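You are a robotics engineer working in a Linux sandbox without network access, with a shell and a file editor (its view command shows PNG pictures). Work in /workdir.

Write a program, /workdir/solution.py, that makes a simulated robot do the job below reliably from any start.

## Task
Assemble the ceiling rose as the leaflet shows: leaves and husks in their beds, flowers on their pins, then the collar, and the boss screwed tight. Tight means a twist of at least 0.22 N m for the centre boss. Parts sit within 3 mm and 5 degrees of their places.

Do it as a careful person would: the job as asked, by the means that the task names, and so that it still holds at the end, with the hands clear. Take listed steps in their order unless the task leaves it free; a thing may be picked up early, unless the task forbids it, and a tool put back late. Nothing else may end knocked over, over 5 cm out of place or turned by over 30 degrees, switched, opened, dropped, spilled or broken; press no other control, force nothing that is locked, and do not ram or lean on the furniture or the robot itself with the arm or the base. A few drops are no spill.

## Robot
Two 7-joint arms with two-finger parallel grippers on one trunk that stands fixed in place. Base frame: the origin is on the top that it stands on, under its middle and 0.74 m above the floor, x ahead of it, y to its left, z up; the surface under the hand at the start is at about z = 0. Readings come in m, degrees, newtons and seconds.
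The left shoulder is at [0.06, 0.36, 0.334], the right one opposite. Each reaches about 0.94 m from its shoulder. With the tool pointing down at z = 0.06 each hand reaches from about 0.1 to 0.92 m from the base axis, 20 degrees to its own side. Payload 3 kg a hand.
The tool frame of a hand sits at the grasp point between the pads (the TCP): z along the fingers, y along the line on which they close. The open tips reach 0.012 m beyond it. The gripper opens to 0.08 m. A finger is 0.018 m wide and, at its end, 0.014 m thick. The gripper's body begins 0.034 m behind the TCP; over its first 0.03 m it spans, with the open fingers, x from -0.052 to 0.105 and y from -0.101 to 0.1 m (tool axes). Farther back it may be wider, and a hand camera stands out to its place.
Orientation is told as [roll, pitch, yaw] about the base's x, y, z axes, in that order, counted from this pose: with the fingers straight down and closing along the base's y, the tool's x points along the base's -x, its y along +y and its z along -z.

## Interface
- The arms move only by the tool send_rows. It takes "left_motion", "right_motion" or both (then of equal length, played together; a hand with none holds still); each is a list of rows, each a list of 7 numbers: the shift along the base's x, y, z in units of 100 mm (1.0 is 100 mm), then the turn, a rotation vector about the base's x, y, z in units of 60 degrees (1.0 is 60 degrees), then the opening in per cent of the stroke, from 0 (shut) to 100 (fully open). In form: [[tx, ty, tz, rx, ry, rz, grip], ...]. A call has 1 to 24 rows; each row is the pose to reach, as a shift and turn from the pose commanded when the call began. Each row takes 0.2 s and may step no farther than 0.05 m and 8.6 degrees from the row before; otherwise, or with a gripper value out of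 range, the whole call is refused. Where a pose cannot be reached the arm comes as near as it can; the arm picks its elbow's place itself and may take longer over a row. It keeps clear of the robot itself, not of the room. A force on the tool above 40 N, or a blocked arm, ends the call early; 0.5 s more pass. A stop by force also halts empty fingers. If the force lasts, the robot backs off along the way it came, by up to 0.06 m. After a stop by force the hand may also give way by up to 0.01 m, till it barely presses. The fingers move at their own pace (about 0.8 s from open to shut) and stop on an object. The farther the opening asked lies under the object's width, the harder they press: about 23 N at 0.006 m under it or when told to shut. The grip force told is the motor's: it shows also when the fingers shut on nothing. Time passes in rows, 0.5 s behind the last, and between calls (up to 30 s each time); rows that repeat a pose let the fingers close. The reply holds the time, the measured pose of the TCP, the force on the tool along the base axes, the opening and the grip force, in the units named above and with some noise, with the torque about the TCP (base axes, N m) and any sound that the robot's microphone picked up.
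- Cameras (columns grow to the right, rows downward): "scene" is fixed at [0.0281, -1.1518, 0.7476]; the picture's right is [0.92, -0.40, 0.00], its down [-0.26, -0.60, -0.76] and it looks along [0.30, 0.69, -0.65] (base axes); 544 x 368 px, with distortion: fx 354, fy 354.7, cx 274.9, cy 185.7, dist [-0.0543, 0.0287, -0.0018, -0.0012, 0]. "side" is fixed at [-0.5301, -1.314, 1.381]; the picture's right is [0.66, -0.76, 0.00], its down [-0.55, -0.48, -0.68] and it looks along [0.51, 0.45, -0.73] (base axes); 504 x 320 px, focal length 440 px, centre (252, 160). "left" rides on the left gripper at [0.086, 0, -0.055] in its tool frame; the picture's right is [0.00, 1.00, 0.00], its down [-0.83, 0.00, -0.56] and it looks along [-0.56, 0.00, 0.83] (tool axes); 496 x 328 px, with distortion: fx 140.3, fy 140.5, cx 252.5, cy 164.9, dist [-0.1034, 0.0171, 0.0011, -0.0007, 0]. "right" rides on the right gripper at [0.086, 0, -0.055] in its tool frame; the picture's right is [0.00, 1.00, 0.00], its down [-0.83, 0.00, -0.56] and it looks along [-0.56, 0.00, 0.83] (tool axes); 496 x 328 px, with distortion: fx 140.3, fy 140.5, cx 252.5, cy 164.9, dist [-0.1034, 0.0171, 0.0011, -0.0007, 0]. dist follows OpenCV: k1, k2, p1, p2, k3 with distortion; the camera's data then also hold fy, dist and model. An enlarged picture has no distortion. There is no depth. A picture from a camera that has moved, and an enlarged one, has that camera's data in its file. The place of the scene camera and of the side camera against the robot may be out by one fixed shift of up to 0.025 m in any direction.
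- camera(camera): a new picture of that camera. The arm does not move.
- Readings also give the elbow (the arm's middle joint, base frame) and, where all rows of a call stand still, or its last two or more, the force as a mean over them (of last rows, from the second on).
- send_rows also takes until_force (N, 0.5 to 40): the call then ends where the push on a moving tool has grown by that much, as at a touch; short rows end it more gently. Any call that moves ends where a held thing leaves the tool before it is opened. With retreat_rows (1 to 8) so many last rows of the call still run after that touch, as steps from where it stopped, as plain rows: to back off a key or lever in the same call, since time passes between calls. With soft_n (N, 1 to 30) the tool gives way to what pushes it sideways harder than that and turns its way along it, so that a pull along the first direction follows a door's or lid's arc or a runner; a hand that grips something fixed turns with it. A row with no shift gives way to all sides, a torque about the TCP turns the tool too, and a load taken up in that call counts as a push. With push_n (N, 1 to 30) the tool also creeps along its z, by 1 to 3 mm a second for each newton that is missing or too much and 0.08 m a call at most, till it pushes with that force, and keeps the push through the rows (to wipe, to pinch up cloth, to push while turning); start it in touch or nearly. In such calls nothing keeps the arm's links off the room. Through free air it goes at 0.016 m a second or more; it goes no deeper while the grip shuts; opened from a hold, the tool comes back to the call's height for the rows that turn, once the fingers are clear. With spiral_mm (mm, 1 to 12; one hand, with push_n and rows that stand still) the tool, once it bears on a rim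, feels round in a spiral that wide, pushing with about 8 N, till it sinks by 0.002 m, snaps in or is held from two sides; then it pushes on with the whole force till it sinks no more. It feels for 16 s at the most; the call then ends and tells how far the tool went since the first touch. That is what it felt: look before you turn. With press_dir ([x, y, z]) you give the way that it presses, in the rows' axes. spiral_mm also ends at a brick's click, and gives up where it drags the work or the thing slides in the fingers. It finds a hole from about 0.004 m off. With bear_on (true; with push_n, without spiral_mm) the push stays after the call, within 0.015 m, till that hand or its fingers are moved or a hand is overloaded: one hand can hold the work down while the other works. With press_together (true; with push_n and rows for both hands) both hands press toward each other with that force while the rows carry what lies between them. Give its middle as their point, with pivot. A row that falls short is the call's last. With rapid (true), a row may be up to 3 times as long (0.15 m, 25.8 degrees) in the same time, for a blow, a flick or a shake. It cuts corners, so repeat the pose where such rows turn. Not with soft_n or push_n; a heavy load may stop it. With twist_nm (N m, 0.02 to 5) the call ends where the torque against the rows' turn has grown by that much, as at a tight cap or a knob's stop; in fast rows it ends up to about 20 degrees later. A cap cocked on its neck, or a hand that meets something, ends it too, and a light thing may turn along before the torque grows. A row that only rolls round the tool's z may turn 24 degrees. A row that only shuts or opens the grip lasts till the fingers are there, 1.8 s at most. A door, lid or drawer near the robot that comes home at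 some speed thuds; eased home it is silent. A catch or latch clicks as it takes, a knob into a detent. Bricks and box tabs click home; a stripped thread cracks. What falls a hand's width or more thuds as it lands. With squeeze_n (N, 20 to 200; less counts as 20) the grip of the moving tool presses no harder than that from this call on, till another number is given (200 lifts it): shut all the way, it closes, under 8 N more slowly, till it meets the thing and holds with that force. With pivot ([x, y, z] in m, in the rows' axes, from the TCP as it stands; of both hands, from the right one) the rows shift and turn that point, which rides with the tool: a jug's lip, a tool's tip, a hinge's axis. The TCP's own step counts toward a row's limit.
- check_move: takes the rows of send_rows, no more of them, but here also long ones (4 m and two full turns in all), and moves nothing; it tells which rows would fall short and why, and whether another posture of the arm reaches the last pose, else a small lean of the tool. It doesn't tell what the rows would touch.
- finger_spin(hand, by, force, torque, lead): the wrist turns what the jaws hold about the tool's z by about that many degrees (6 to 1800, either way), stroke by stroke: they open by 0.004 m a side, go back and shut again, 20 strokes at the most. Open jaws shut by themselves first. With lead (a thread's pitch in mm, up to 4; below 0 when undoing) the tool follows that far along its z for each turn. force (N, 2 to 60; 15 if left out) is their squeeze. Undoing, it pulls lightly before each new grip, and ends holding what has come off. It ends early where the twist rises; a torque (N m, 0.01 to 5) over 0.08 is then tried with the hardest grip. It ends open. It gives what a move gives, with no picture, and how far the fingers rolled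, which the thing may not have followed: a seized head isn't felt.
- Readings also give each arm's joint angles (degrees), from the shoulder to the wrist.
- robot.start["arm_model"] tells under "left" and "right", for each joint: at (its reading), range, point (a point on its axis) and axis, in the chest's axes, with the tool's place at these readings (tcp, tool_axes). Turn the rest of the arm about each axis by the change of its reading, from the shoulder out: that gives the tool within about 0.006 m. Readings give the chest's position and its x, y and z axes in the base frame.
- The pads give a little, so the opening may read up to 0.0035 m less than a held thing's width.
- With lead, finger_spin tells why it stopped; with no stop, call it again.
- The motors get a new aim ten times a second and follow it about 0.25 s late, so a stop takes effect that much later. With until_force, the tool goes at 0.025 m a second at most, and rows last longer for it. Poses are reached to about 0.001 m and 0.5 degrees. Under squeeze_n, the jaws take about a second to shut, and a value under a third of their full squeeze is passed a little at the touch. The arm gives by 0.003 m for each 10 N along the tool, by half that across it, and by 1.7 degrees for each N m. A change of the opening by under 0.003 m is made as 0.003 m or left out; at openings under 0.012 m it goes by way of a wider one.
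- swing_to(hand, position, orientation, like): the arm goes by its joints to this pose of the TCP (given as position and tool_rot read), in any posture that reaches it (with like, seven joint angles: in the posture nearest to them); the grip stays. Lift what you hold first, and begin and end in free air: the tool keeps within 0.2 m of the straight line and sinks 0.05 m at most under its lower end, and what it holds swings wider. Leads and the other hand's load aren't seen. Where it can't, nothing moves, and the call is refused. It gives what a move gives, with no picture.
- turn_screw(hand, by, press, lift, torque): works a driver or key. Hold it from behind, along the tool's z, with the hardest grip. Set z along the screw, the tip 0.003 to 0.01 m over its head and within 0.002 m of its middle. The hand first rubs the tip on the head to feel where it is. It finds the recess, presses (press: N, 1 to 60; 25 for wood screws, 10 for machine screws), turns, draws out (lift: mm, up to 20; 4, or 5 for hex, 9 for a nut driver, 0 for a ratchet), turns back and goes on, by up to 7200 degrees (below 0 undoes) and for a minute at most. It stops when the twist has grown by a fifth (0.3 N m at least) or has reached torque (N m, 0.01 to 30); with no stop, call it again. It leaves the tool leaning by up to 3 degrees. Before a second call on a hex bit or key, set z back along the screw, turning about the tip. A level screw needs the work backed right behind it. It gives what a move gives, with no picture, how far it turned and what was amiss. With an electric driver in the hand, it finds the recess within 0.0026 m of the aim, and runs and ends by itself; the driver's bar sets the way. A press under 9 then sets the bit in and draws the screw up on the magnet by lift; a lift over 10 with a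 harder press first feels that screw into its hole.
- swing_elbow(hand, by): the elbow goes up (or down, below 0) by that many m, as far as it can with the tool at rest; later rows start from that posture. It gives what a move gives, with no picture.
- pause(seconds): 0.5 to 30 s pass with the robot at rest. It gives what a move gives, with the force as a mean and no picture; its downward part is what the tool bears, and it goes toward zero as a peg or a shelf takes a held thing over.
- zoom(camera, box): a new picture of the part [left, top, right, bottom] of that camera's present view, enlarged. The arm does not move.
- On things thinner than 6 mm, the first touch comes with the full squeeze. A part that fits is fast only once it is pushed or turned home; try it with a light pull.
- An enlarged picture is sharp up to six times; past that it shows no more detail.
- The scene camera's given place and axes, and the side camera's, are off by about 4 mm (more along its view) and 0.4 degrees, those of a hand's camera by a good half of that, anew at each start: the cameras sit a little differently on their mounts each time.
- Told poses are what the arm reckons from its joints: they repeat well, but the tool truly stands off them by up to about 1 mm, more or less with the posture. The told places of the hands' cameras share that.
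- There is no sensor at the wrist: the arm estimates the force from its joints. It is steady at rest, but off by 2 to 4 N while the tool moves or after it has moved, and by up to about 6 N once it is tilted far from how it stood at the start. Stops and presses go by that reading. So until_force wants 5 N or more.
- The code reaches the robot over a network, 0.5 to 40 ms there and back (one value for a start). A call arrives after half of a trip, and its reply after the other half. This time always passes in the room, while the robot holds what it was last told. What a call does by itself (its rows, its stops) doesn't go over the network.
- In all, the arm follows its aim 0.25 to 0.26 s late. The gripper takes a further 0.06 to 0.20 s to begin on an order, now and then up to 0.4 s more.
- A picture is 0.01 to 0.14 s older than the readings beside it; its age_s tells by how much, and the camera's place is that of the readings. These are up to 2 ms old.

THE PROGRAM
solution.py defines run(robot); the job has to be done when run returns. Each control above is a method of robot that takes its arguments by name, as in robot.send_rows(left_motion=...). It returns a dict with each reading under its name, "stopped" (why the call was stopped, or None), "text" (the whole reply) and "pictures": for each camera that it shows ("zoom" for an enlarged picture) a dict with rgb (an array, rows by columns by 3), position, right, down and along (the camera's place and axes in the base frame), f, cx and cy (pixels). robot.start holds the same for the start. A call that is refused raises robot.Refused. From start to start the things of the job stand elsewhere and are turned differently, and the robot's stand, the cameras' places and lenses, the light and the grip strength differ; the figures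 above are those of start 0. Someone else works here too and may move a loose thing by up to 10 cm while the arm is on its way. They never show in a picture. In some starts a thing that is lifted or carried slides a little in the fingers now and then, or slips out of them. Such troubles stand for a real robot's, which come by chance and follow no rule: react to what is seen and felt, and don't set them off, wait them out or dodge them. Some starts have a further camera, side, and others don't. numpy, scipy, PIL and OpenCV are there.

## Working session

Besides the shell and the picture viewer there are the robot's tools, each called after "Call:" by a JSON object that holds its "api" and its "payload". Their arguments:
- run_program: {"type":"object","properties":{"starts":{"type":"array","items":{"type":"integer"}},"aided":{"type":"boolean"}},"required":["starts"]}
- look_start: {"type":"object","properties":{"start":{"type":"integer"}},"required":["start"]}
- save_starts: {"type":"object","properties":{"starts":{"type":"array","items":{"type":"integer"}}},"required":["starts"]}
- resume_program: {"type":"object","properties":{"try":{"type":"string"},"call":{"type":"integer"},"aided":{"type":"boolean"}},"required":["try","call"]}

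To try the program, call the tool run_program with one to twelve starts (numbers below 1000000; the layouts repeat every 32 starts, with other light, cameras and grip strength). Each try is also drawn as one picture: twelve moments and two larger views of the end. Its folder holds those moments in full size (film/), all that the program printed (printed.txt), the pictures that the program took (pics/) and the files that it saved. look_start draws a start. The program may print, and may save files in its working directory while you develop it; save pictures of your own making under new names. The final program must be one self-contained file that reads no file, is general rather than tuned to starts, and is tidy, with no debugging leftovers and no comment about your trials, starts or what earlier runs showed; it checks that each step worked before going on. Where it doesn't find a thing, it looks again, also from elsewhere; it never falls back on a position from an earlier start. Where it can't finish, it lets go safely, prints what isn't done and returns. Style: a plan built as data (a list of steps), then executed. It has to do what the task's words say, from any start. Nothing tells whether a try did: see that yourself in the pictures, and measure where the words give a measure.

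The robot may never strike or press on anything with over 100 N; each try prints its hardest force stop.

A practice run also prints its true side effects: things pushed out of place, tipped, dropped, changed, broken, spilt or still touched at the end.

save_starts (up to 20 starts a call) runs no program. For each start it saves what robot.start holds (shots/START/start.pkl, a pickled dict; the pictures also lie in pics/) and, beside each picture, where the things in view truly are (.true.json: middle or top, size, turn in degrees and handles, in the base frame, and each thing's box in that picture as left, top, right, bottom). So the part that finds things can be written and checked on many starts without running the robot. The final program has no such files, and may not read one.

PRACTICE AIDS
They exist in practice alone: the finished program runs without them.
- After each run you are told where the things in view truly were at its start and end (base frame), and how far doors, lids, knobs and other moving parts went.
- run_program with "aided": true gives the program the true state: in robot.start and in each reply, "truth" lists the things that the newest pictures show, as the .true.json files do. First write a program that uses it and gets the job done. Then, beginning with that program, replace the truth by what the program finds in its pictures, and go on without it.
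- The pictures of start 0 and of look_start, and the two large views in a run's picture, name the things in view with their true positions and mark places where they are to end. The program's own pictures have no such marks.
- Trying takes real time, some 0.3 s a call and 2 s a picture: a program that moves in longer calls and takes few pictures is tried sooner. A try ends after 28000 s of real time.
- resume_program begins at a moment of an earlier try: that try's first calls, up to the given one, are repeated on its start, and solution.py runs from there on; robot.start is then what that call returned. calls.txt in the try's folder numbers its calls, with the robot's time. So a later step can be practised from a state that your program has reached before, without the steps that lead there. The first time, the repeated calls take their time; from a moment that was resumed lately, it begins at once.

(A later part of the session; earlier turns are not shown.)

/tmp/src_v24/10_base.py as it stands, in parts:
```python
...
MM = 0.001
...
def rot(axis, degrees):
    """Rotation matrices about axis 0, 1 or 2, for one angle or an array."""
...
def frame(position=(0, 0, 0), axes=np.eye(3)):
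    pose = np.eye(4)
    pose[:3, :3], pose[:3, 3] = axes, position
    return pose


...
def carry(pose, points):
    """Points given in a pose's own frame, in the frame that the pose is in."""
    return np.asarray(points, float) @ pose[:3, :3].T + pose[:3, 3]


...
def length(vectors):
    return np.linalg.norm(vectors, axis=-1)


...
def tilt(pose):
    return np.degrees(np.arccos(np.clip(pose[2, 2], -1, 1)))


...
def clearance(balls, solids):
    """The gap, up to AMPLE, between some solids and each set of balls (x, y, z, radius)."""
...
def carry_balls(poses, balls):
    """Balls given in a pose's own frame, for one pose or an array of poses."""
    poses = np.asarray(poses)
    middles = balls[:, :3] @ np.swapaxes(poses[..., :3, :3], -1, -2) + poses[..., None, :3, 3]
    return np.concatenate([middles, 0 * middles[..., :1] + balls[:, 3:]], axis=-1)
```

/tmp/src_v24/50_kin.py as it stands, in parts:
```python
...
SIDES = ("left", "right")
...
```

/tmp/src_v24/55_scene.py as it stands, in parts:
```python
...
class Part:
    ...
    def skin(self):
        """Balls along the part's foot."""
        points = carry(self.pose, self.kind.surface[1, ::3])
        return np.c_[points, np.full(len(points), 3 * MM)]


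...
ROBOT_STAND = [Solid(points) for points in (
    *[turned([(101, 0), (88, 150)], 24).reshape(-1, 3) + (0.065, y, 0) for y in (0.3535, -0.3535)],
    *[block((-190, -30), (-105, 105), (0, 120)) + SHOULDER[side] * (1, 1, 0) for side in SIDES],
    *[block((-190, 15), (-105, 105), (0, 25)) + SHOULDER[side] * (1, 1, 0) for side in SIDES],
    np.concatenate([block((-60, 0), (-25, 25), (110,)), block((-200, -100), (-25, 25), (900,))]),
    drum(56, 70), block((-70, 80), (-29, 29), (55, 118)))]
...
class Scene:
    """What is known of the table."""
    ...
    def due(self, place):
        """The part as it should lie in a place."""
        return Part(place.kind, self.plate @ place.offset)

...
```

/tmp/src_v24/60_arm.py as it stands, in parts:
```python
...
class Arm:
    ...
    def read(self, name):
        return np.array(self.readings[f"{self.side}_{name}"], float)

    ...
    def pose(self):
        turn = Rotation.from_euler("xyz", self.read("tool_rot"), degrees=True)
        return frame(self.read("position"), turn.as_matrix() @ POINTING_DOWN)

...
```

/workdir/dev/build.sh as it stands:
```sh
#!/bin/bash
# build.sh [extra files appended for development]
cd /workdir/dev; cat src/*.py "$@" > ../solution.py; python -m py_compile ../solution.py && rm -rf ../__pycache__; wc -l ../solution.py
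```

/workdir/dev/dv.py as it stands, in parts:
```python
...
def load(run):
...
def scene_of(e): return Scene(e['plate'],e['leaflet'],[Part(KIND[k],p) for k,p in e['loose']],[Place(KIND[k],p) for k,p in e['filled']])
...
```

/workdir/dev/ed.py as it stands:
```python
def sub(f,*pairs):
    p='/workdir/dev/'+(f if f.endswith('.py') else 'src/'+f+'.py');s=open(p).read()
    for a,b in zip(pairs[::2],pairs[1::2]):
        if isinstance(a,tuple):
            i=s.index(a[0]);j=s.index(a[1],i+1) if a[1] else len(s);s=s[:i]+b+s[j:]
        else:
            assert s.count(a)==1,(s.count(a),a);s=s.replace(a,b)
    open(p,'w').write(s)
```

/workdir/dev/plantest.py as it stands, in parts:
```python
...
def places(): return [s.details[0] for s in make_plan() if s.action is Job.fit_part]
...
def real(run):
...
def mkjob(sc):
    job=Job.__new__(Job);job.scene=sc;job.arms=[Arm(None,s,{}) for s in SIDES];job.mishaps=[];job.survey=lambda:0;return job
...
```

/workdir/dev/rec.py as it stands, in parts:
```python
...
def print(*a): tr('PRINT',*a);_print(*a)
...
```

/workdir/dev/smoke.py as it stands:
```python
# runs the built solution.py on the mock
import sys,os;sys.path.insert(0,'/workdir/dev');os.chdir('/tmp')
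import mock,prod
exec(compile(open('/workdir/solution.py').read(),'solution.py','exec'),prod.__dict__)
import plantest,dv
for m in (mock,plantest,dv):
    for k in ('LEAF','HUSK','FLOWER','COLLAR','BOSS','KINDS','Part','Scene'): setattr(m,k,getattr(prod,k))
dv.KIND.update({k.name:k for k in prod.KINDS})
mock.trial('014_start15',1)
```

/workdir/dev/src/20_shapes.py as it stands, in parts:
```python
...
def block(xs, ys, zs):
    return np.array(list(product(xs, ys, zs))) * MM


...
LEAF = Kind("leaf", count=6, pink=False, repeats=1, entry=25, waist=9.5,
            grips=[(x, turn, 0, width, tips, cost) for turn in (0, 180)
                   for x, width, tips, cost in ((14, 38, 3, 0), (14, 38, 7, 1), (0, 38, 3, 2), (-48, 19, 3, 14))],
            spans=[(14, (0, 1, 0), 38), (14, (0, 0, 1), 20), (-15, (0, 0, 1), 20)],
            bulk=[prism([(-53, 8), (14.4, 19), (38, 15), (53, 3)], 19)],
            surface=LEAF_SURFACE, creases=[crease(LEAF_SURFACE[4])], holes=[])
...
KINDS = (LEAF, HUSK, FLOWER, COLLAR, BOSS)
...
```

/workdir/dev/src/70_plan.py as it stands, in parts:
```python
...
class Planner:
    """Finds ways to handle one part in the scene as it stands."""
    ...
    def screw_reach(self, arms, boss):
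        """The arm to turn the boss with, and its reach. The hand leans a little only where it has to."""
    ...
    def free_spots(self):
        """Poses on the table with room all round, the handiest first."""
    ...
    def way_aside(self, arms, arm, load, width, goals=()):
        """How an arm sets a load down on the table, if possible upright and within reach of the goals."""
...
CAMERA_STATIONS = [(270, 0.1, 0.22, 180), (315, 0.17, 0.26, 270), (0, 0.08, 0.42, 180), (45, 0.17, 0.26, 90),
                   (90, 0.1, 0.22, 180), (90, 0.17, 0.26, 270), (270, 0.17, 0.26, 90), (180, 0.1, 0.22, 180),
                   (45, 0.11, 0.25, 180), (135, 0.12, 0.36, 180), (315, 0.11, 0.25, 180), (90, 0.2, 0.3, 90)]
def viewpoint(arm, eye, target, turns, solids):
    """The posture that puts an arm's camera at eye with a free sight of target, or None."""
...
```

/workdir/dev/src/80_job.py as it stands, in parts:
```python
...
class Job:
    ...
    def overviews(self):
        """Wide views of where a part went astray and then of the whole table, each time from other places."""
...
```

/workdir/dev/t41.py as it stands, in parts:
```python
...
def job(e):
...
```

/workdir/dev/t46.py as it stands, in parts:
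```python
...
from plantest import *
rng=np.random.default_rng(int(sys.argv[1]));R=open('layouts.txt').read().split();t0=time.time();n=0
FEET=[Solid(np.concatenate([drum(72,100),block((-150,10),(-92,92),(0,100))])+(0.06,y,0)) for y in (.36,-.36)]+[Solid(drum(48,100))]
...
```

```bash
cd /workdir/runs; for r in 034_*; do echo $r; grep mount $r/trace.txt; grep -E "TRIAL|shut|PRINT| load |lower|CRASH|STRAY" $r/trace.txt | cut -d' ' -f3- | awk '/TRIAL/{printf "\n"; l=0} /lower/{l++; if($2=="True") next} {gsub(/TRIAL|pitch|pointing|F \[.*/,""); gsub(/  +/," "); gsub(/99999+[0-9]|00000+[0-9]/,""); printf "%s |", $0}'; echo; done
```

```text
034_start202
68s #38 mount left [3.37, -1.13, 2.43, 0.08, 0.07, 0.17] [ 322.2 -410.7] 29.26
106s #57 mount right [-0.81, -0.13, 1.61, 0.19, -0.04, 0.04] [ 320.8 -410. ] 29.31

 leaf x 1 z 17 -30 -0.5 turn -30 span 56 w 38 | shut 32.0 24.6 | load p25 False [-0. -0. -0. 0. 0. 0.] gap 32.0 |
 leaf x 12 z 21 52 0.8 turn -45 span 62 w 38 | shut 34.2 26.1 |PRINT a leaf has slipped out of the fingers | STRAY p30 3 leaf [309.2 28.2 20. ] -> [311. 28.5 9.5] tilt 0 merit 0.78 |
 leaf x -1 z 17 -30 0.5 turn 30 span 73 w 38 | shut 36.7 26.0 | load p32 True [ 3. 2.1 -1.7 4.6 -0.6 7.9] gap 36.7 |
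 leaf x -2 z 18 42 0.7 turn 30 span 69 w 38 | shut 36.7 26.0 | load p34 True [-2.2 -1.4 -1.9 -6. 0. 6.7] gap 36.7 |
 leaf x -49 z 17 20 0.3 turn 0 span 71 w 19 | shut 18.7 26.5 | load p36 True [ 4.7 1.5 1.8 1.8 -0.2 -5.1] gap 18.7 |
 leaf x 12 z 22 42 0.7 turn 30 span 67 w 38 | shut 36.7 26.2 | load p38 True [-1.3 0.2 -0.3 -5.8 -0.3 6.3] gap 36.7 |
 leaf x 15 z 17 -30 -0.5 turn 30 span 72 w 38 | shut 36.7 26.0 | load p40 True [ 3.8 0.7 -1.8 3.1 -0.1 5.5] gap 36.7 |
 leaf x 13 z 17 -30 0.5 turn -30 span 67 w 38 | shut 36.7 25.8 | load p42 True [13.7 0.8 4.7 1.8 20.8 2.9] gap 36.7 |PRINT the right arm finds no free way | load p43 True [ 3.3 0.1 -1.3 -4.5 1. -8.3] gap 36.7 | STRAY p46 3 leaf [ 320. -130.5 9.5] -> [ 315. -127. 9.5] tilt 0 merit 0.81 |
 leaf x -49 z 17 20 0.3 turn -15 span 57 w 19 | shut 20.5 26.2 | load p48 True [-1.6 1.1 0.4 1.1 -0.2 -3.1] gap 20.5 |
 leaf x 16 z 17 52 -0.8 turn -30 span 55 w 38 | shut 36.7 26.1 | load p50 True [-2.1 0.3 -2.1 6.8 0. -5.3] gap 36.7 |
 leaf x -48 z 14 0 0.0 turn 15 span 59 w 19 | shut 16.9 26.5 | load p52 False [0. 0. 0. 0. 0. 0.] gap 16.9 |
 leaf x -49 z 17 -20 0.3 turn 0 span 63 w 19 | shut 18.4 26.6 | load p54 False [ 0. 0. -0. 0. 0. 0.] gap 18.4 |
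 leaf x -48 z 14 0 0.0 turn 0 span 47 w 19 | shut 19.4 26.7 | load p56 False [-0. 0. 0. 0. 0. 0.] gap 19.0 |
 leaf x -48 z 14 0 0.0 turn 0 span 39 w 19 | shut 19.4 25.8 | load p58 True [ 4.8 -0.4 -0.1 2.1 -27.6 -8. ] gap 19.4 | lower False [0.3 0.2 2.4]  |
 leaf x -48 z 16 -10 0.2 turn -15 span 42 w 19 | shut 20.9 25.9 | load p60 True [ 2.1 -1.7 0.2 -1.5 -0.2 -8.2] gap 20.9 |
 leaf x 15 z 17 -30 -0.5 turn -30 span 56 w 38 | shut 36.7 26.0 | load p62 True [-2.1 0.2 1.7 6.7 -1.1 11.4] gap 36.7 |
 leaf x 13 z 21 30 0.5 turn 45 span 70 w 38 | shut 36.7 26.4 | load p64 True [-2. 0.4 -0.8 -4. -0.2 6.6] gap 36.7 |
 leaf x -48 z 16 -10 0.2 turn 15 span 59 w 19 | shut 17.6 26.3 | load p66 True [-5.1 -0.3 2.6 1.1 -1.3 6.2] gap 17.6 |
034_start203
64s #33 mount left [-0.85, -2.08, 1.76, 0.19, 0.06, -0.16] [ 321.4 -421.8] -22.19
103s #52 mount right [4.04, -1.27, 3.7, 0.29, 0.14, 0.31] [ 323.8 -421.1] -22.22

 leaf x 13 z 17 30 0.5 turn 45 span 69 w 38 | shut 40.0 32.3 | load p25 False [ 0. 0. -0. 0. 0. 0.] gap 40.0 |
 leaf x 2 z 18 42 -0.7 turn -30 span 64 w 38 | shut 35.0 32.7 | load p27 True [-1.7 -0.7 -1.2 5.3 -0.1 -5.9] gap 35.0 |
 leaf x -48 z 16 -10 -0.2 turn -15 span 58 w 19 | shut 18.5 33.0 | load p29 True [ 1.1 0.1 0.1 -0.1 0.3 -2.1] gap 18.5 |
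 leaf x 13 z 17 30 0.5 turn 45 span 69 w 38 | shut 40.0 32.2 | load p31 False [ 0. -0. 0. 0. 0. 0.] gap 40.0 |
 leaf x -48 z 16 10 -0.2 turn 0 span 40 w 19 | shut 18.5 33.3 | load p33 True [-1.1 0.7 -0.1 -1.1 -1.8 5.2] gap 18.5 |
 leaf x -47 z 17 20 -0.3 turn -15 span 42 w 19 | shut 18.2 32.6 | load p35 True [-11.3 -0.4 4.2 1. -29.2 -1.5] gap 18.2 | lower False [0.1 0.1 5.6]  | STRAY p38 3 leaf [400.1 19.1 9.5] -> [391.8 18.8 9.5] tilt 0 merit 0.75 |
 husk x 0 z 24 -30 0.0 turn 30 span 51 w 38 | shut 35.6 33.1 | load p40 True [-0.1 1.9 0.3 15.4 -0.9 27.5] gap 35.6 |
 leaf x -49 z 17 30 0.5 turn 0 span 55 w 19 | shut 18.8 33.1 | load p42 True [ 3.8 -1.2 2.8 -2.8 -0.6 4.8] gap 18.8 |
 leaf x 15 z 17 30 -0.5 turn 30 span 72 w 38 |PRINT a leaf is not where it was |
 leaf x 13 z 21 -30 0.5 turn -30 span 66 w 38 | shut 36.7 32.7 | load p45 True [ 1.2 1.4 -0.7 -1.6 0.2 -2.6] gap 36.7 |
 leaf x -49 z 17 -30 0.5 turn -15 span 49 w 19 | shut 22.1 32.8 |PRINT a leaf has escaped the fingers | STRAY p50 3 leaf [396.6 15.5 20. ] -> [397.5 15.3 9.5] tilt 0 merit 0.78 |
 leaf x -48 z 16 10 0.2 turn 0 span 31 w 19 | shut 19.9 33.0 | load p52 True [-0. 0.4 1.3 0.5 0.4 -2.6] gap 19.9 |
 leaf x -1 z 17 -30 0.5 turn 30 span 69 w 38 | shut 37.0 32.5 | load p54 True [1.3 1.1 0.1 2.4 2.5 4.3] gap 37.0 |
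 leaf x 13 z 17 30 0.5 turn -30 span 66 w 38 | shut 39.1 32.4 | load p56 False [ 0. 0. -0. 0. 0. 0.] gap 39.1 |
 leaf x -47 z 17 -30 -0.5 turn -15 span 42 w 19 |PRINT a leaf is not where it was |
 leaf x 15 z 21 -30 -0.5 turn 30 span 56 w 38 | shut 36.7 33.4 | load p59 True [-0.4 0.4 0.3 4.6 0.8 8.1] gap 36.7 |
 leaf x 16 z 22 42 -0.7 turn 30 span 72 w 38 | shut 36.7 33.0 | load p61 True [-0.6 -0.5 0.2 -7.4 0.4 8.3] gap 36.7 |
 leaf x -49 z 17 20 0.3 turn 15 span 68 w 19 | shut 17.9 32.9 | load p63 True [ 7.6 -0.6 3.2 -2. -0.5 5.6] gap 17.9 |
034_start205
62s #35 mount left [-1.46, -1.62, -1.53, 0.03, 0.1, -0.26] [355.6  83.9] -30.12
99s #56 mount right [-1.21, 0.02, -0.51, 0.04, 0.07, -0.13] [355.1  84.8] -29.96

 leaf x -48 z 16 10 0.2 turn 0 span 63 w 19 | shut 18.9 25.9 | load p25 True [ 4.3 -0.2 0.7 -1.2 -0.9 7.1] gap 18.9 |
 leaf x -1 z 17 30 0.5 turn -30 span 73 w 38 | shut 36.7 25.9 | load p27 True [-4.5 3.2 -2.4 5. -0. -8.7] gap 36.7 |
 leaf x 13 z 21 30 0.5 turn -45 span 62 w 38 | shut 36.5 24.8 | load p29 True [ 0.7 0.7 0.5 4.5 -0.1 -7.6] gap 36.5 |
 leaf x -46 z 18 42 -0.7 turn 15 span 34 w 19 | lower False [0.9 0.4 2. ]  | shut 17.1 26.0 | load p31 False [0. 0. 0. 0. 0. 0.] gap 16.7 |
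 husk x 12 z 21 -30 0.5 turn 30 span 28 w 19 | shut 17.6 26.2 | load p33 True [ 1.7 -0.7 -0.3 6.6 0.7 11.4] gap 17.6 |
 leaf x 15 z 17 30 -0.5 turn 30 span 56 w 38 | shut 36.7 26.1 | load p35 True [-4.7 -0.6 -2. -4.6 0.8 7.8] gap 36.7 |
 leaf x -47 z 17 -20 -0.3 turn 15 span 50 w 19 |PRINT the left arm does not reach down there |
 leaf x -50 z 18 42 0.7 turn 15 span 68 w 19 | shut 0.0 20.7 |PRINT a leaf has escaped the fingers | STRAY p41 3 leaf [372.9 284.4 20. ] -> [374. 283.4 9.5] tilt 0 merit 0.65 |
 leaf x -1 z 17 -30 0.5 turn 45 span 74 w 38 | shut 36.7 25.2 | load p43 True [ 4.2 -1.8 -1.4 4.5 1.3 7.8] gap 36.7 |
 husk x 0 z 24 30 0.0 turn -30 span 46 w 38 | shut 17.8 25.6 |PRINT a husk has escaped the fingers | STRAY p48 3 husk [ 280.3 -121.7 20. ] -> [ 280.4 -121.6 10.5] tilt 0 merit 0.92 |
 leaf x 12 z 21 52 0.8 turn -45 span 70 w 38 |PRINT a leaf is not where it was |
 leaf x -48 z 16 10 -0.2 turn 0 span 40 w 19 | shut 18.7 26.5 | load p51 True [-0.3 0.1 0. 1. -0.7 -5.9] gap 18.7 | lower False [-0.1 -0.1 0.3]  |
 leaf x -47 z 17 20 -0.3 turn -15 span 67 w 19 | shut 16.7 26.0 | load p53 False [0. 0. 0. 0. 0. 0.] gap 16.7 |
 husk x 8 z 21 52 0.8 turn -30 span 74 w 19 | shut 17.8 25.9 | load p55 True [ -1.8 0.5 -2. 12.8 -0.4 -10.1] gap 17.8 |
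 leaf x 16 z 21 52 -0.8 turn -30 span 59 w 38 | shut 36.7 25.7 | load p57 True [-0.5 0.7 -0.2 6.6 -0.1 -5.3] gap 36.7 |
 leaf x -2 z 18 42 0.7 turn 45 span 70 w 38 | shut 36.5 25.9 | load p59 True [-1.2 -1.6 -0.5 -5.4 -0.7 6. ] gap 36.5 |
 leaf x -48 z 14 0 0.0 turn -15 span 66 w 19 | shut 19.0 25.9 | load p61 True [ 1.7 0. 7.4 -0.5 13.2 -6.2] gap 19.0 |
 leaf x -47 z 17 -20 -0.3 turn 0 span 64 w 19 | shut 18.0 26.1 | load p63 True [ 1.2 -0. 0.3 3.1 0.5 8. ] gap 17.8 |
034_start209
62s #35 mount left [2.77, 1.13, 6.32, -0.15, -0.22, -0.27] [354.9  84.2] 30.13
99s #56 mount right [0.12, 0.21, -1.24, -0.0, -0.01, -0.03] [355.3  84.5] 30.01

 leaf x -48 z 14 0 0.0 turn -15 span 50 w 19 | shut 19.4 32.7 | load p25 True [-0.5 0.4 1.2 0.2 0.2 -4.9] gap 19.4 |
 leaf x 16 z 17 52 -0.8 turn -30 span 59 w 38 | shut 37.0 33.4 | load p27 True [-2.2 1.9 -1.7 8.5 -0. -6.7] gap 37.0 |
 leaf x 2 z 18 42 -0.7 turn 30 span 64 w 38 | shut 33.8 33.0 | load p29 True [-3.6 0.3 -2.9 -5.7 -0.2 6.3] gap 33.8 |
 leaf x 13 z 21 -30 0.5 turn 30 span 59 w 38 | shut 36.5 33.0 | load p31 True [-1.2 0.3 0.2 3.9 0.6 7.1] gap 36.5 |
 leaf x -48 z 16 -10 -0.2 turn -15 span 59 w 19 | shut 17.0 33.0 | load p33 True [ 6.2 0.5 -0. -0.6 0.6 -4.4] gap 17.0 | STRAY p36 3 leaf [239.5 404.2 9.5] -> [238.4 405.2 9.5] tilt 0 merit 0.73 |
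 leaf x 12 z 21 52 0.8 turn 30 span 72 w 38 | shut 36.2 32.0 |PRINT a leaf has slipped out of the fingers | STRAY p41 3 leaf [ 422.9 -520.4 20. ] -> [ 424.8 -523. 9.5] tilt 0 merit 0.78 |
 leaf x -47 z 17 20 -0.3 turn 0 span 40 w 19 | shut 18.4 33.0 | load p43 True [-0.4 -0.4 -0.8 -1.1 0.1 3.5] gap 18.4 |
 leaf x 1 z 17 -30 -0.5 turn 30 span 70 w 38 | shut 33.8 32.1 | load p45 True [ 3.5 0. -0.7 3.8 0.6 6.4] gap 33.8 |
 leaf x 15 z 17 -30 -0.5 turn 30 span 72 w 38 | shut 36.7 33.4 | load p47 True [ 3.9 0.1 -1.7 5.1 -1.2 10. ] gap 36.7 |
 leaf x 16 z 17 52 -0.8 turn 30 span 59 w 38 | shut 37.0 33.3 | load p49 True [-2.3 -0.4 -2.6 -7.8 -0.5 6.1] gap 37.0 |
 leaf x -1 z 17 30 0.5 turn 30 span 57 w 38 | shut 36.7 32.1 | load p51 True [-3. -1.8 -1.1 -4.5 -0.5 7.8] gap 36.7 |
 leaf x -46 z 17 52 -0.8 turn -15 span 74 w 19 | shut 0.0 23.1 |PRINT a leaf has escaped the fingers | STRAY p56 3 leaf [ 400.8 -441. 20. ] -> [ 403.5 -439.4 9.5] tilt 0 merit 0.79 |
 leaf x -47 z 17 20 -0.3 turn 0 span 48 w 19 | shut 18.4 32.8 | load p58 False [0. 0. 0. 0. 0. 0.] gap 18.4 |
 leaf x -48 z 16 10 0.2 turn 15 span 51 w 19 | shut 18.5 32.7 | load p60 True [ 4. -0.2 1.8 -1.3 0.3 7.1] gap 18.5 |
 leaf x 13 z 21 -30 0.5 turn 30 span 67 w 38 | shut 36.2 33.1 | load p62 True [-1.6 0.9 0.2 2.9 0.2 5.5] gap 36.2 |
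 leaf x -47 z 17 -20 -0.3 turn -15 span 59 w 19 | shut 15.9 33.1 | load p64 True [ 5.6 -0.7 -1.3 -0.2 0.8 -1. ] gap 15.9 |
 leaf x 16 z 18 42 -0.7 turn 30 span 56 w 38 | shut 36.7 33.0 | load p66 True [-0. 0.3 0.3 -5.4 -0.2 6. ] gap 36.7 |
 leaf x -47 z 17 20 -0.3 turn 15 span 50 w 19 | shut 18.4 33.1 | load p68 True [-1.1 0.9 -0.3 -2. -0.9 5.2] gap 18.4 |PRINT there is no room to put a leaf down | load p69 True [-0.2 0.3 -0.3 -0.1 -0.2 0.2] gap 18.4 |PRINT put: there is no room to put a leaf down | load p70 True [-7.1 -0. 0.8 -0.7 22.9 5.6] gap 18.4 |PRINT put: there is no room to put a leaf down | load p71 True [ 0.9 0.4 -0.2 1.5 -2.8 -4.2] gap 18.4 |PRINT put: there is no room to put a leaf down |
```

```bash
cd /workdir/dev; export OMP_NUM_THREADS=1; cat > t47.py <<'E'
from plantest import *
out=[]
for r in open('layouts.txt').read().split():
    sc=real(r);out.append(''.join(str(len(Planner(sc,Part(k,np.eye(4)),[]).free_spots())) for k in KINDS))
print(*out)
L=load('034_start209');e=L[68];sc=scene_of(e);job=mkjob(sc);ld=Part(LEAF,L[69]['load'][1]);pl=Planner(sc,ld,[])
print([(p.kind.name[0],(p.pose[:2,3]/MM).astype(int).tolist()) for p in sc.loose])
print([((s[0][:2,3]/MM).round(),len(s)) for s in pl.free_spots()])
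r=pl.way_aside(job.arms,job.arms[SIDES.index(e['side'])],ld,.0194);print(e['side'],r and (r.way[-1][:3,3],r.cost))
E
python t47.py
python - <<'E'
from ed import sub
sub('70_plan',('    def free_spots','    def relay'),'''    def free_spots(self):
        """Lists of free poses at a few spots on the table, first at the handy ones with room all round."""
        spots = block(range(200, 601, 40), range(-560, 481, 40), (0,)) + (0, self.plate[1, 3], 0)
        solids, turns = self.solids[1:] + ROBOT_STAND, [frame(axes=rot(2, turn)) for turn in range(0, 360, 30)]
        poses = np.array([frame(spot) @ turns for spot in spots])
        gaps = clearance(carry_balls(poses, Part(self.kind, frame((0, 0, 0.01))).skin() + (0, 0, 0, 0.012)), solids)
        costs = length(spots - (0.4, 0.4 * self.plate[1, 3], 0)) - 12 * gaps.min(axis=1)
        chosen = []
        for index in np.argsort(costs):
            if gaps[index].max() > 0 and all(length(spots[chosen] - spots[index]) > 0.07):
                chosen.append(index)
        return [list(poses[index, gaps[index] > 0]) for index in chosen[:7]]

''')
E
python t47.py; python - <<'E'
from plantest import *
sc=real('018_start17');pl=Planner(sc,Part(LEAF,np.eye(4)),[]);t=time.time();pl.free_spots();print(time.time()-t)
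E
```

```text
35555 35555 35545 45555 35545 45555 45555 35555 45555 45555 45555 35545 15535 45555 45555 55555 35545 35545 55555 35545 25535 25535 35545 35545 35555 45555 35555 35545 35545 45555 35555 55555
[('h', [121, -202]), ('f', [145, -48]), ('l', [564, 419]), ('l', [263, 528]), ('l', [238, 405]), ('f', [267, -118]), ('l', [400, 404]), ('f', [593, -402]), ('f', [480, -253]), ('f', [428, -131]), ('f', [268, -184]), ('b', [190, -193]), ('h', [585, -187]), ('h', [507, -325]), ('h', [483, -131]), ('h', [341, -145]), ('c', [346, -295]), ('h', [248, -390]), ('l', [400, -435])]
[(array([480., 524.]), 12)]
right None
77777 77777 77777 77777 77777 77777 77777 77777 77777 77777 77777 77777 77777 77777 77777 77777 77777 77777 77777 77777 77777 77777 77777 77777 77777 77777 77777 77777 77777 77777 77777 77777
[('h', [121, -202]), ('f', [145, -48]), ('l', [564, 419]), ('l', [263, 528]), ('l', [238, 405]), ('f', [267, -118]), ('l', [400, 404]), ('f', [593, -402]), ('f', [480, -253]), ('f', [428, -131]), ('f', [268, -184]), ('b', [190, -193]), ('h', [585, -187]), ('h', [507, -325]), ('h', [483, -131]), ('h', [341, -145]), ('c', [346, -295]), ('h', [248, -390]), ('l', [400, -435])]
[(array([480., 524.]), 12), (array([400., 524.]), 12), (array([440., 324.]), 12), (array([240., 284.]), 12), (array([ 600., -276.]), 12), (array([ 240., -276.]), 9), (array([320., 324.]), 4)]
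right (array([0.49, 0.33, 0.02]), np.float64(2.4175043802613057))
0.2017812728881836
```

```bash
cd /workdir/dev; export OMP_NUM_THREADS=1; python - <<'E'
from ed import sub
sub('70_plan','    def free_spots(self):','    @cached_property\n    def free_spots(self):','''        for poses in self.free_spots():
            while''','''        for poses in self.free_spots:
            while''','''            for poses in self.free_spots():''','''            for poses in self.free_spots:''')
sub('55_scene','''        """Balls along the part's foot."""
        points = carry(self.pose, self.kind.surface[1, ::3])''','''        """Balls along the middle and the edge of the part's underside."""
        points = carry(self.pose, np.r_[self.kind.surface[0, ::12], self.kind.surface[1, ::3]])''')
E
sed -i 's/free_spots()/free_spots/g' t47.py
L=($(cat layouts.txt)); (timeout 570 python plantest.py ${L[@]:0:16} > /tmp/a1.txt 2>&1 &  timeout 570 python plantest.py ${L[@]:16} > /tmp/a2.txt 2>&1; wait); cat /tmp/a1.txt /tmp/a2.txt | sed 's/  */ /g; s/\[6, 6, 6, 1, 1\] \[[^]]*\]//; s/(0s)//g;s/\.//g' | cut -c1-330
```

```text
025_start32  l[496 0]r30:14(4s) Rh[ 677 -727]r-30[ 0 0 0 15 0 26]:11(2s) f[ 74 -509]r42:14(1s) 23s
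022_start33  l[337 -71]r30:13(1s) l[209 -10]r30:13(1s) h[ 469 -913]r42:15(9s) 25s
021_start2  Rl[164 465]l52:9(1s) h[172 -7]l42:13(1s) h[552 -50]r30:12(1s) h[636 -73]l42:12 f[109 -20]l60:14(2s) 21s
025_start35  l[245 362]l30:14 l[199 486]l52:12 Rh[ 193 -239]l-10:5(1s) f[ 172 -313]r60:15(5s) f[ 85 -236]l-30:18(4s) 20s
025_start100  Rl[ 76 -167]l-20:9(3s) Rl[611 -12]l0:17(7s) h[ 195 -644]r30:13(1s) 29s
025_start101  Rl[263 425]l30:7(2s) l[ 97 532]l52:17(1s) 19s
025_start102  Rl[186 250]r-20:6(2s) f[ 176 -344]r60:16(2s) 19s
025_start103  Rh[ 521 -751]r0:13(4s) h[400 -95]l30:13(2s) h[ 308 -866]r52:13(2s) Rh[ 671 -615]r52[ 0 20 0 0 0 0]:14(4s) f[ 266 -636]r42:12(4s) 29s
017_start40  Rl[181 454]l52[ 7 -3 9 -24 -0 18]:20(24s) h[ 534 -112]l42:13 Rh[139 17]r-20:7(2s) 37s
025_start105  h[138 27]l30:12(1s) 13s
025_start10  l[ 491 -137]r30:14(2s) l[292 -4]r30:14(2s) l[ 153 -171]r30:12(1s) h[ 295 -672]r42:12(1s) h[ 259 -788]r30:17(15s) f[ 243 -743]r42:13(7s) 37s
025_start107  l[264 16]r30:14(4s) l[364 41]r30:14(3s) h[ 579 -714]r42:13 26s
025_start12  Rh[534 -97]l0:6(1s) Rh[56 60]r52:14(3s) 27s
018_start13  12s
021_start14  l[439 44]r30:14(2s) h[ 444 -794]r30:16(15s) 34s
15 [5, 5, 5, 0, 0] [227 40] 9s
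017_start48  Rh[ 654 -477]r42[ 6 -14 5 -20 0 22]:18(4s) 22s
018_start17  h[ 121 -202]r42:13(1s) h[ 585 -186]l42:12 9s
021_start18  l[230 156]l0:16(2s) Rl[126 73]l20[ 3 -2 1 10 0 -28]:13(7s) h[ 339 -681]r30:18(12s) Rh[ 488 -289]l0:7 Rf[ 550 -481]r0:9(14s) 56s
018_start19  Rh[ 537 -302]r0:7(1s) Rh[ 638 -356]r0:6(1s) 14s
018_start20  10s
021_start21  h[ 608 -173]r42:13 Rf[ 161 -414]r60:17(2s) 15s
018_start22  Rl[153 210]l42:11(2s) Rh[ 203 -397]l-10:13(1s) 16s
022_start23  Rf[ 135 -459]r52:16(3s) 13s
025_start24  Rh[ 63 -176]l-10:15(3s) Rf[ 171 -359]r60:21(25s) 45s
022_start25  Rl[241 380]l42:10(2s) h[ 588 -140]r42:12(1s) h[ 130 -169]r42:12(2s) Rh[ 98 -37]r42[ 0 -16 0 0 0 0]:15(9s) 27s
025_start58  Rl[227 356]l52[ 5 -0 7 24 -0 -18]:17(7s) h[ 254 -480]r42:13(1s) Rh[ 142 -473]r52:14(1s) 18s
017_start59  Rl[556 256]r30[ 2 1 1 -8 0 13]:8(1s) h[ 224 -361]r42:13 9s
022_start28  Rh[ 247 -332]l0:6(1s) f[ 98 -242]r60:15(3s) 21s
017_start61  Rh[ 492 -285]l20:14(14s) h[440 -59]l30:14(14s) h[ 369 -611]r52:12(1s) f[ 433 -720]r42:18(22s) f[ 101 -463]r60:15(5s) 70s
022_start30  Rl[210 303]r-30:8(2s) h[ 210 -321]r42:12(1s) Rh[ 582 -171]l42:8(1s) 15s
31 [5, 5, 5, 0, 0] [188 40] Rl[171 501]l42:12(1s) h[640 -72]l42:13 11s
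```

```bash
cd /workdir/dev; export OMP_NUM_THREADS=1; cat > t48.py <<'E'
from plantest import *
rng=np.random.default_rng(1)
class Stop(Exception): pass
for r in sys.argv[1:]:
    res=[]
    for i in range(4):
        sc=real(r);d=np.array([(.009,.009,0),(.009,-.009,0),(-.009,.009,0),(-.009,-.009,0)][i])
        sc.plate=frame(d)@sc.plate;sc.leaflet=frame(np.r_[rng.uniform(-.012,.012,2),0])@sc.leaflet;job=mkjob(sc);job.searches=0;job.trail=None
        def can(eye,target,turns=(0,180),arms=None,so=None):
            return any(viewpoint(a,np.array(eye),target,turns,so or S) is not None for a in arms or job.arms)
        m=sc.plate[:3,3];S=sc.solids()
        a=can(m+(0,-np.copysign(.15,m[1]),.36),m,range(0,360,90),so=Scene().solids())
        b=sum(can(m+(.1,y,.48),m+(.2,0,0),so=Scene(sc.plate).solids()) for y in (0,.1,-.1))
        c=[]
        for arm in job.arms:
            n=0
            for f,(be,di,h,t) in product((0,.04,.08),CAMERA_STATIONS):
                eye=m+rot(2,be)@(di+f,0,h);n+=can(eye,m if t==180 else eye*(1,1,0),[be+t],[arm])
                if n==9: break
            c.append(n)
        job.look_from=lambda eye,target,points,turns=(0,180),arms=None:can(eye,target,turns,arms)
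        o=len(list(job.overviews()))
        P=places();sc.loose=[];sc.filled=P[:-1];S=sc.solids()
        v=sum(can(m+rot(2,be+25)@(.15,0,1)*(h+.171),m,range(0,360,45)) for h,be in product((.14,),(180,60,300)))
        sc.plate=frame(-d/2)@sc.plate;boss=sc.due(P[-1])
        try: s=round(180-tilt(Planner(sc,boss,[]).screw_reach(job.arms,boss)[1].way[-1]))
        except Setback: s=99
        res.append((int(a),b,*c,o,v,-s))
    print(r[-9:],(m[:2]/MM).round(),np.min(res,axis=0),flush=True)
E
L=($(cat layouts.txt)); (timeout 570 python t48.py ${L[@]:0:16} > /tmp/a1.txt 2>&1 &  timeout 570 python t48.py ${L[@]:16} > /tmp/a2.txt 2>&1; wait); cat /tmp/a1.txt /tmp/a2.txt
```

```text
5_start32 [ 325. -412.] [1 3 9 9 8 3 0]
2_start33 [ 324. -416.] [1 3 9 9 8 3 0]
21_start2 [323. 192.] [1 3 9 9 8 3 0]
5_start35 [322.  41.] [1 3 9 9 8 3 0]
_start100 [ 337. -349.] [1 3 9 9 8 3 0]
_start101 [284. 129.] [1 3 9 9 8 3 0]
_start102 [ 277. -112.] [1 3 9 9 8 3 0]
_start103 [ 323. -344.] [1 3 9 9 8 3 0]
7_start40 [347. 176.] [1 3 9 9 8 3 0]
_start105 [335.  87.] [1 3 9 9 8 3 0]
5_start10 [ 313. -420.] [ 1  3  9  9  8  3 -2]
_start107 [ 314. -429.] [ 1  3  9  9  8  3 -2]
5_start12 [332. 181.] [1 3 9 9 8 3 0]
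8_start13 [347.  77.] [1 3 9 9 8 3 0]
1_start14 [ 323. -408.] [1 3 9 9 8 3 0]
15 [286. 179.] [1 3 9 9 8 3 0]
7_start48 [ 313. -233.] [1 3 9 9 8 3 0]
8_start17 [346.  75.] [1 3 9 9 8 3 0]
1_start18 [ 290. -243.] [1 3 9 9 8 3 0]
8_start19 [325. -31.] [1 3 9 9 8 3 0]
8_start20 [334. 176.] [1 3 9 9 8 3 0]
1_start21 [304.  69.] [1 3 9 9 8 3 0]
8_start22 [ 340. -113.] [1 3 9 9 8 3 0]
2_start23 [347. -24.] [1 3 9 9 8 3 0]
5_start24 [325.  93.] [1 3 9 9 8 3 0]
2_start25 [319.  66.] [1 3 9 9 8 3 0]
5_start58 [346. -74.] [1 3 9 9 8 3 0]
7_start59 [346. -24.] [1 3 9 9 8 3 0]
2_start28 [ 322. -128.] [1 3 9 9 8 3 0]
7_start61 [ 280. -229.] [1 3 9 9 8 3 0]
2_start30 [346.  90.] [1 3 9 9 8 3 0]
31 [325. 156.] [1 3 9 9 8 3 0]
```

```bash
cd /workdir/dev && export OMP_NUM_THREADS=1 && awk 'length>119' src/*.py; ./build.sh && timeout 550 python smoke.py 2>&1 | tail -3; rm -rf /tmp/src_v25; cp -r src /tmp/src_v25
```

```text
1995 ../solution.py
  ~flower 0 [ 108. -161.    8.]
  fit flower 5: a flower has slipped out of the fingers
  The rose is assembled.
```

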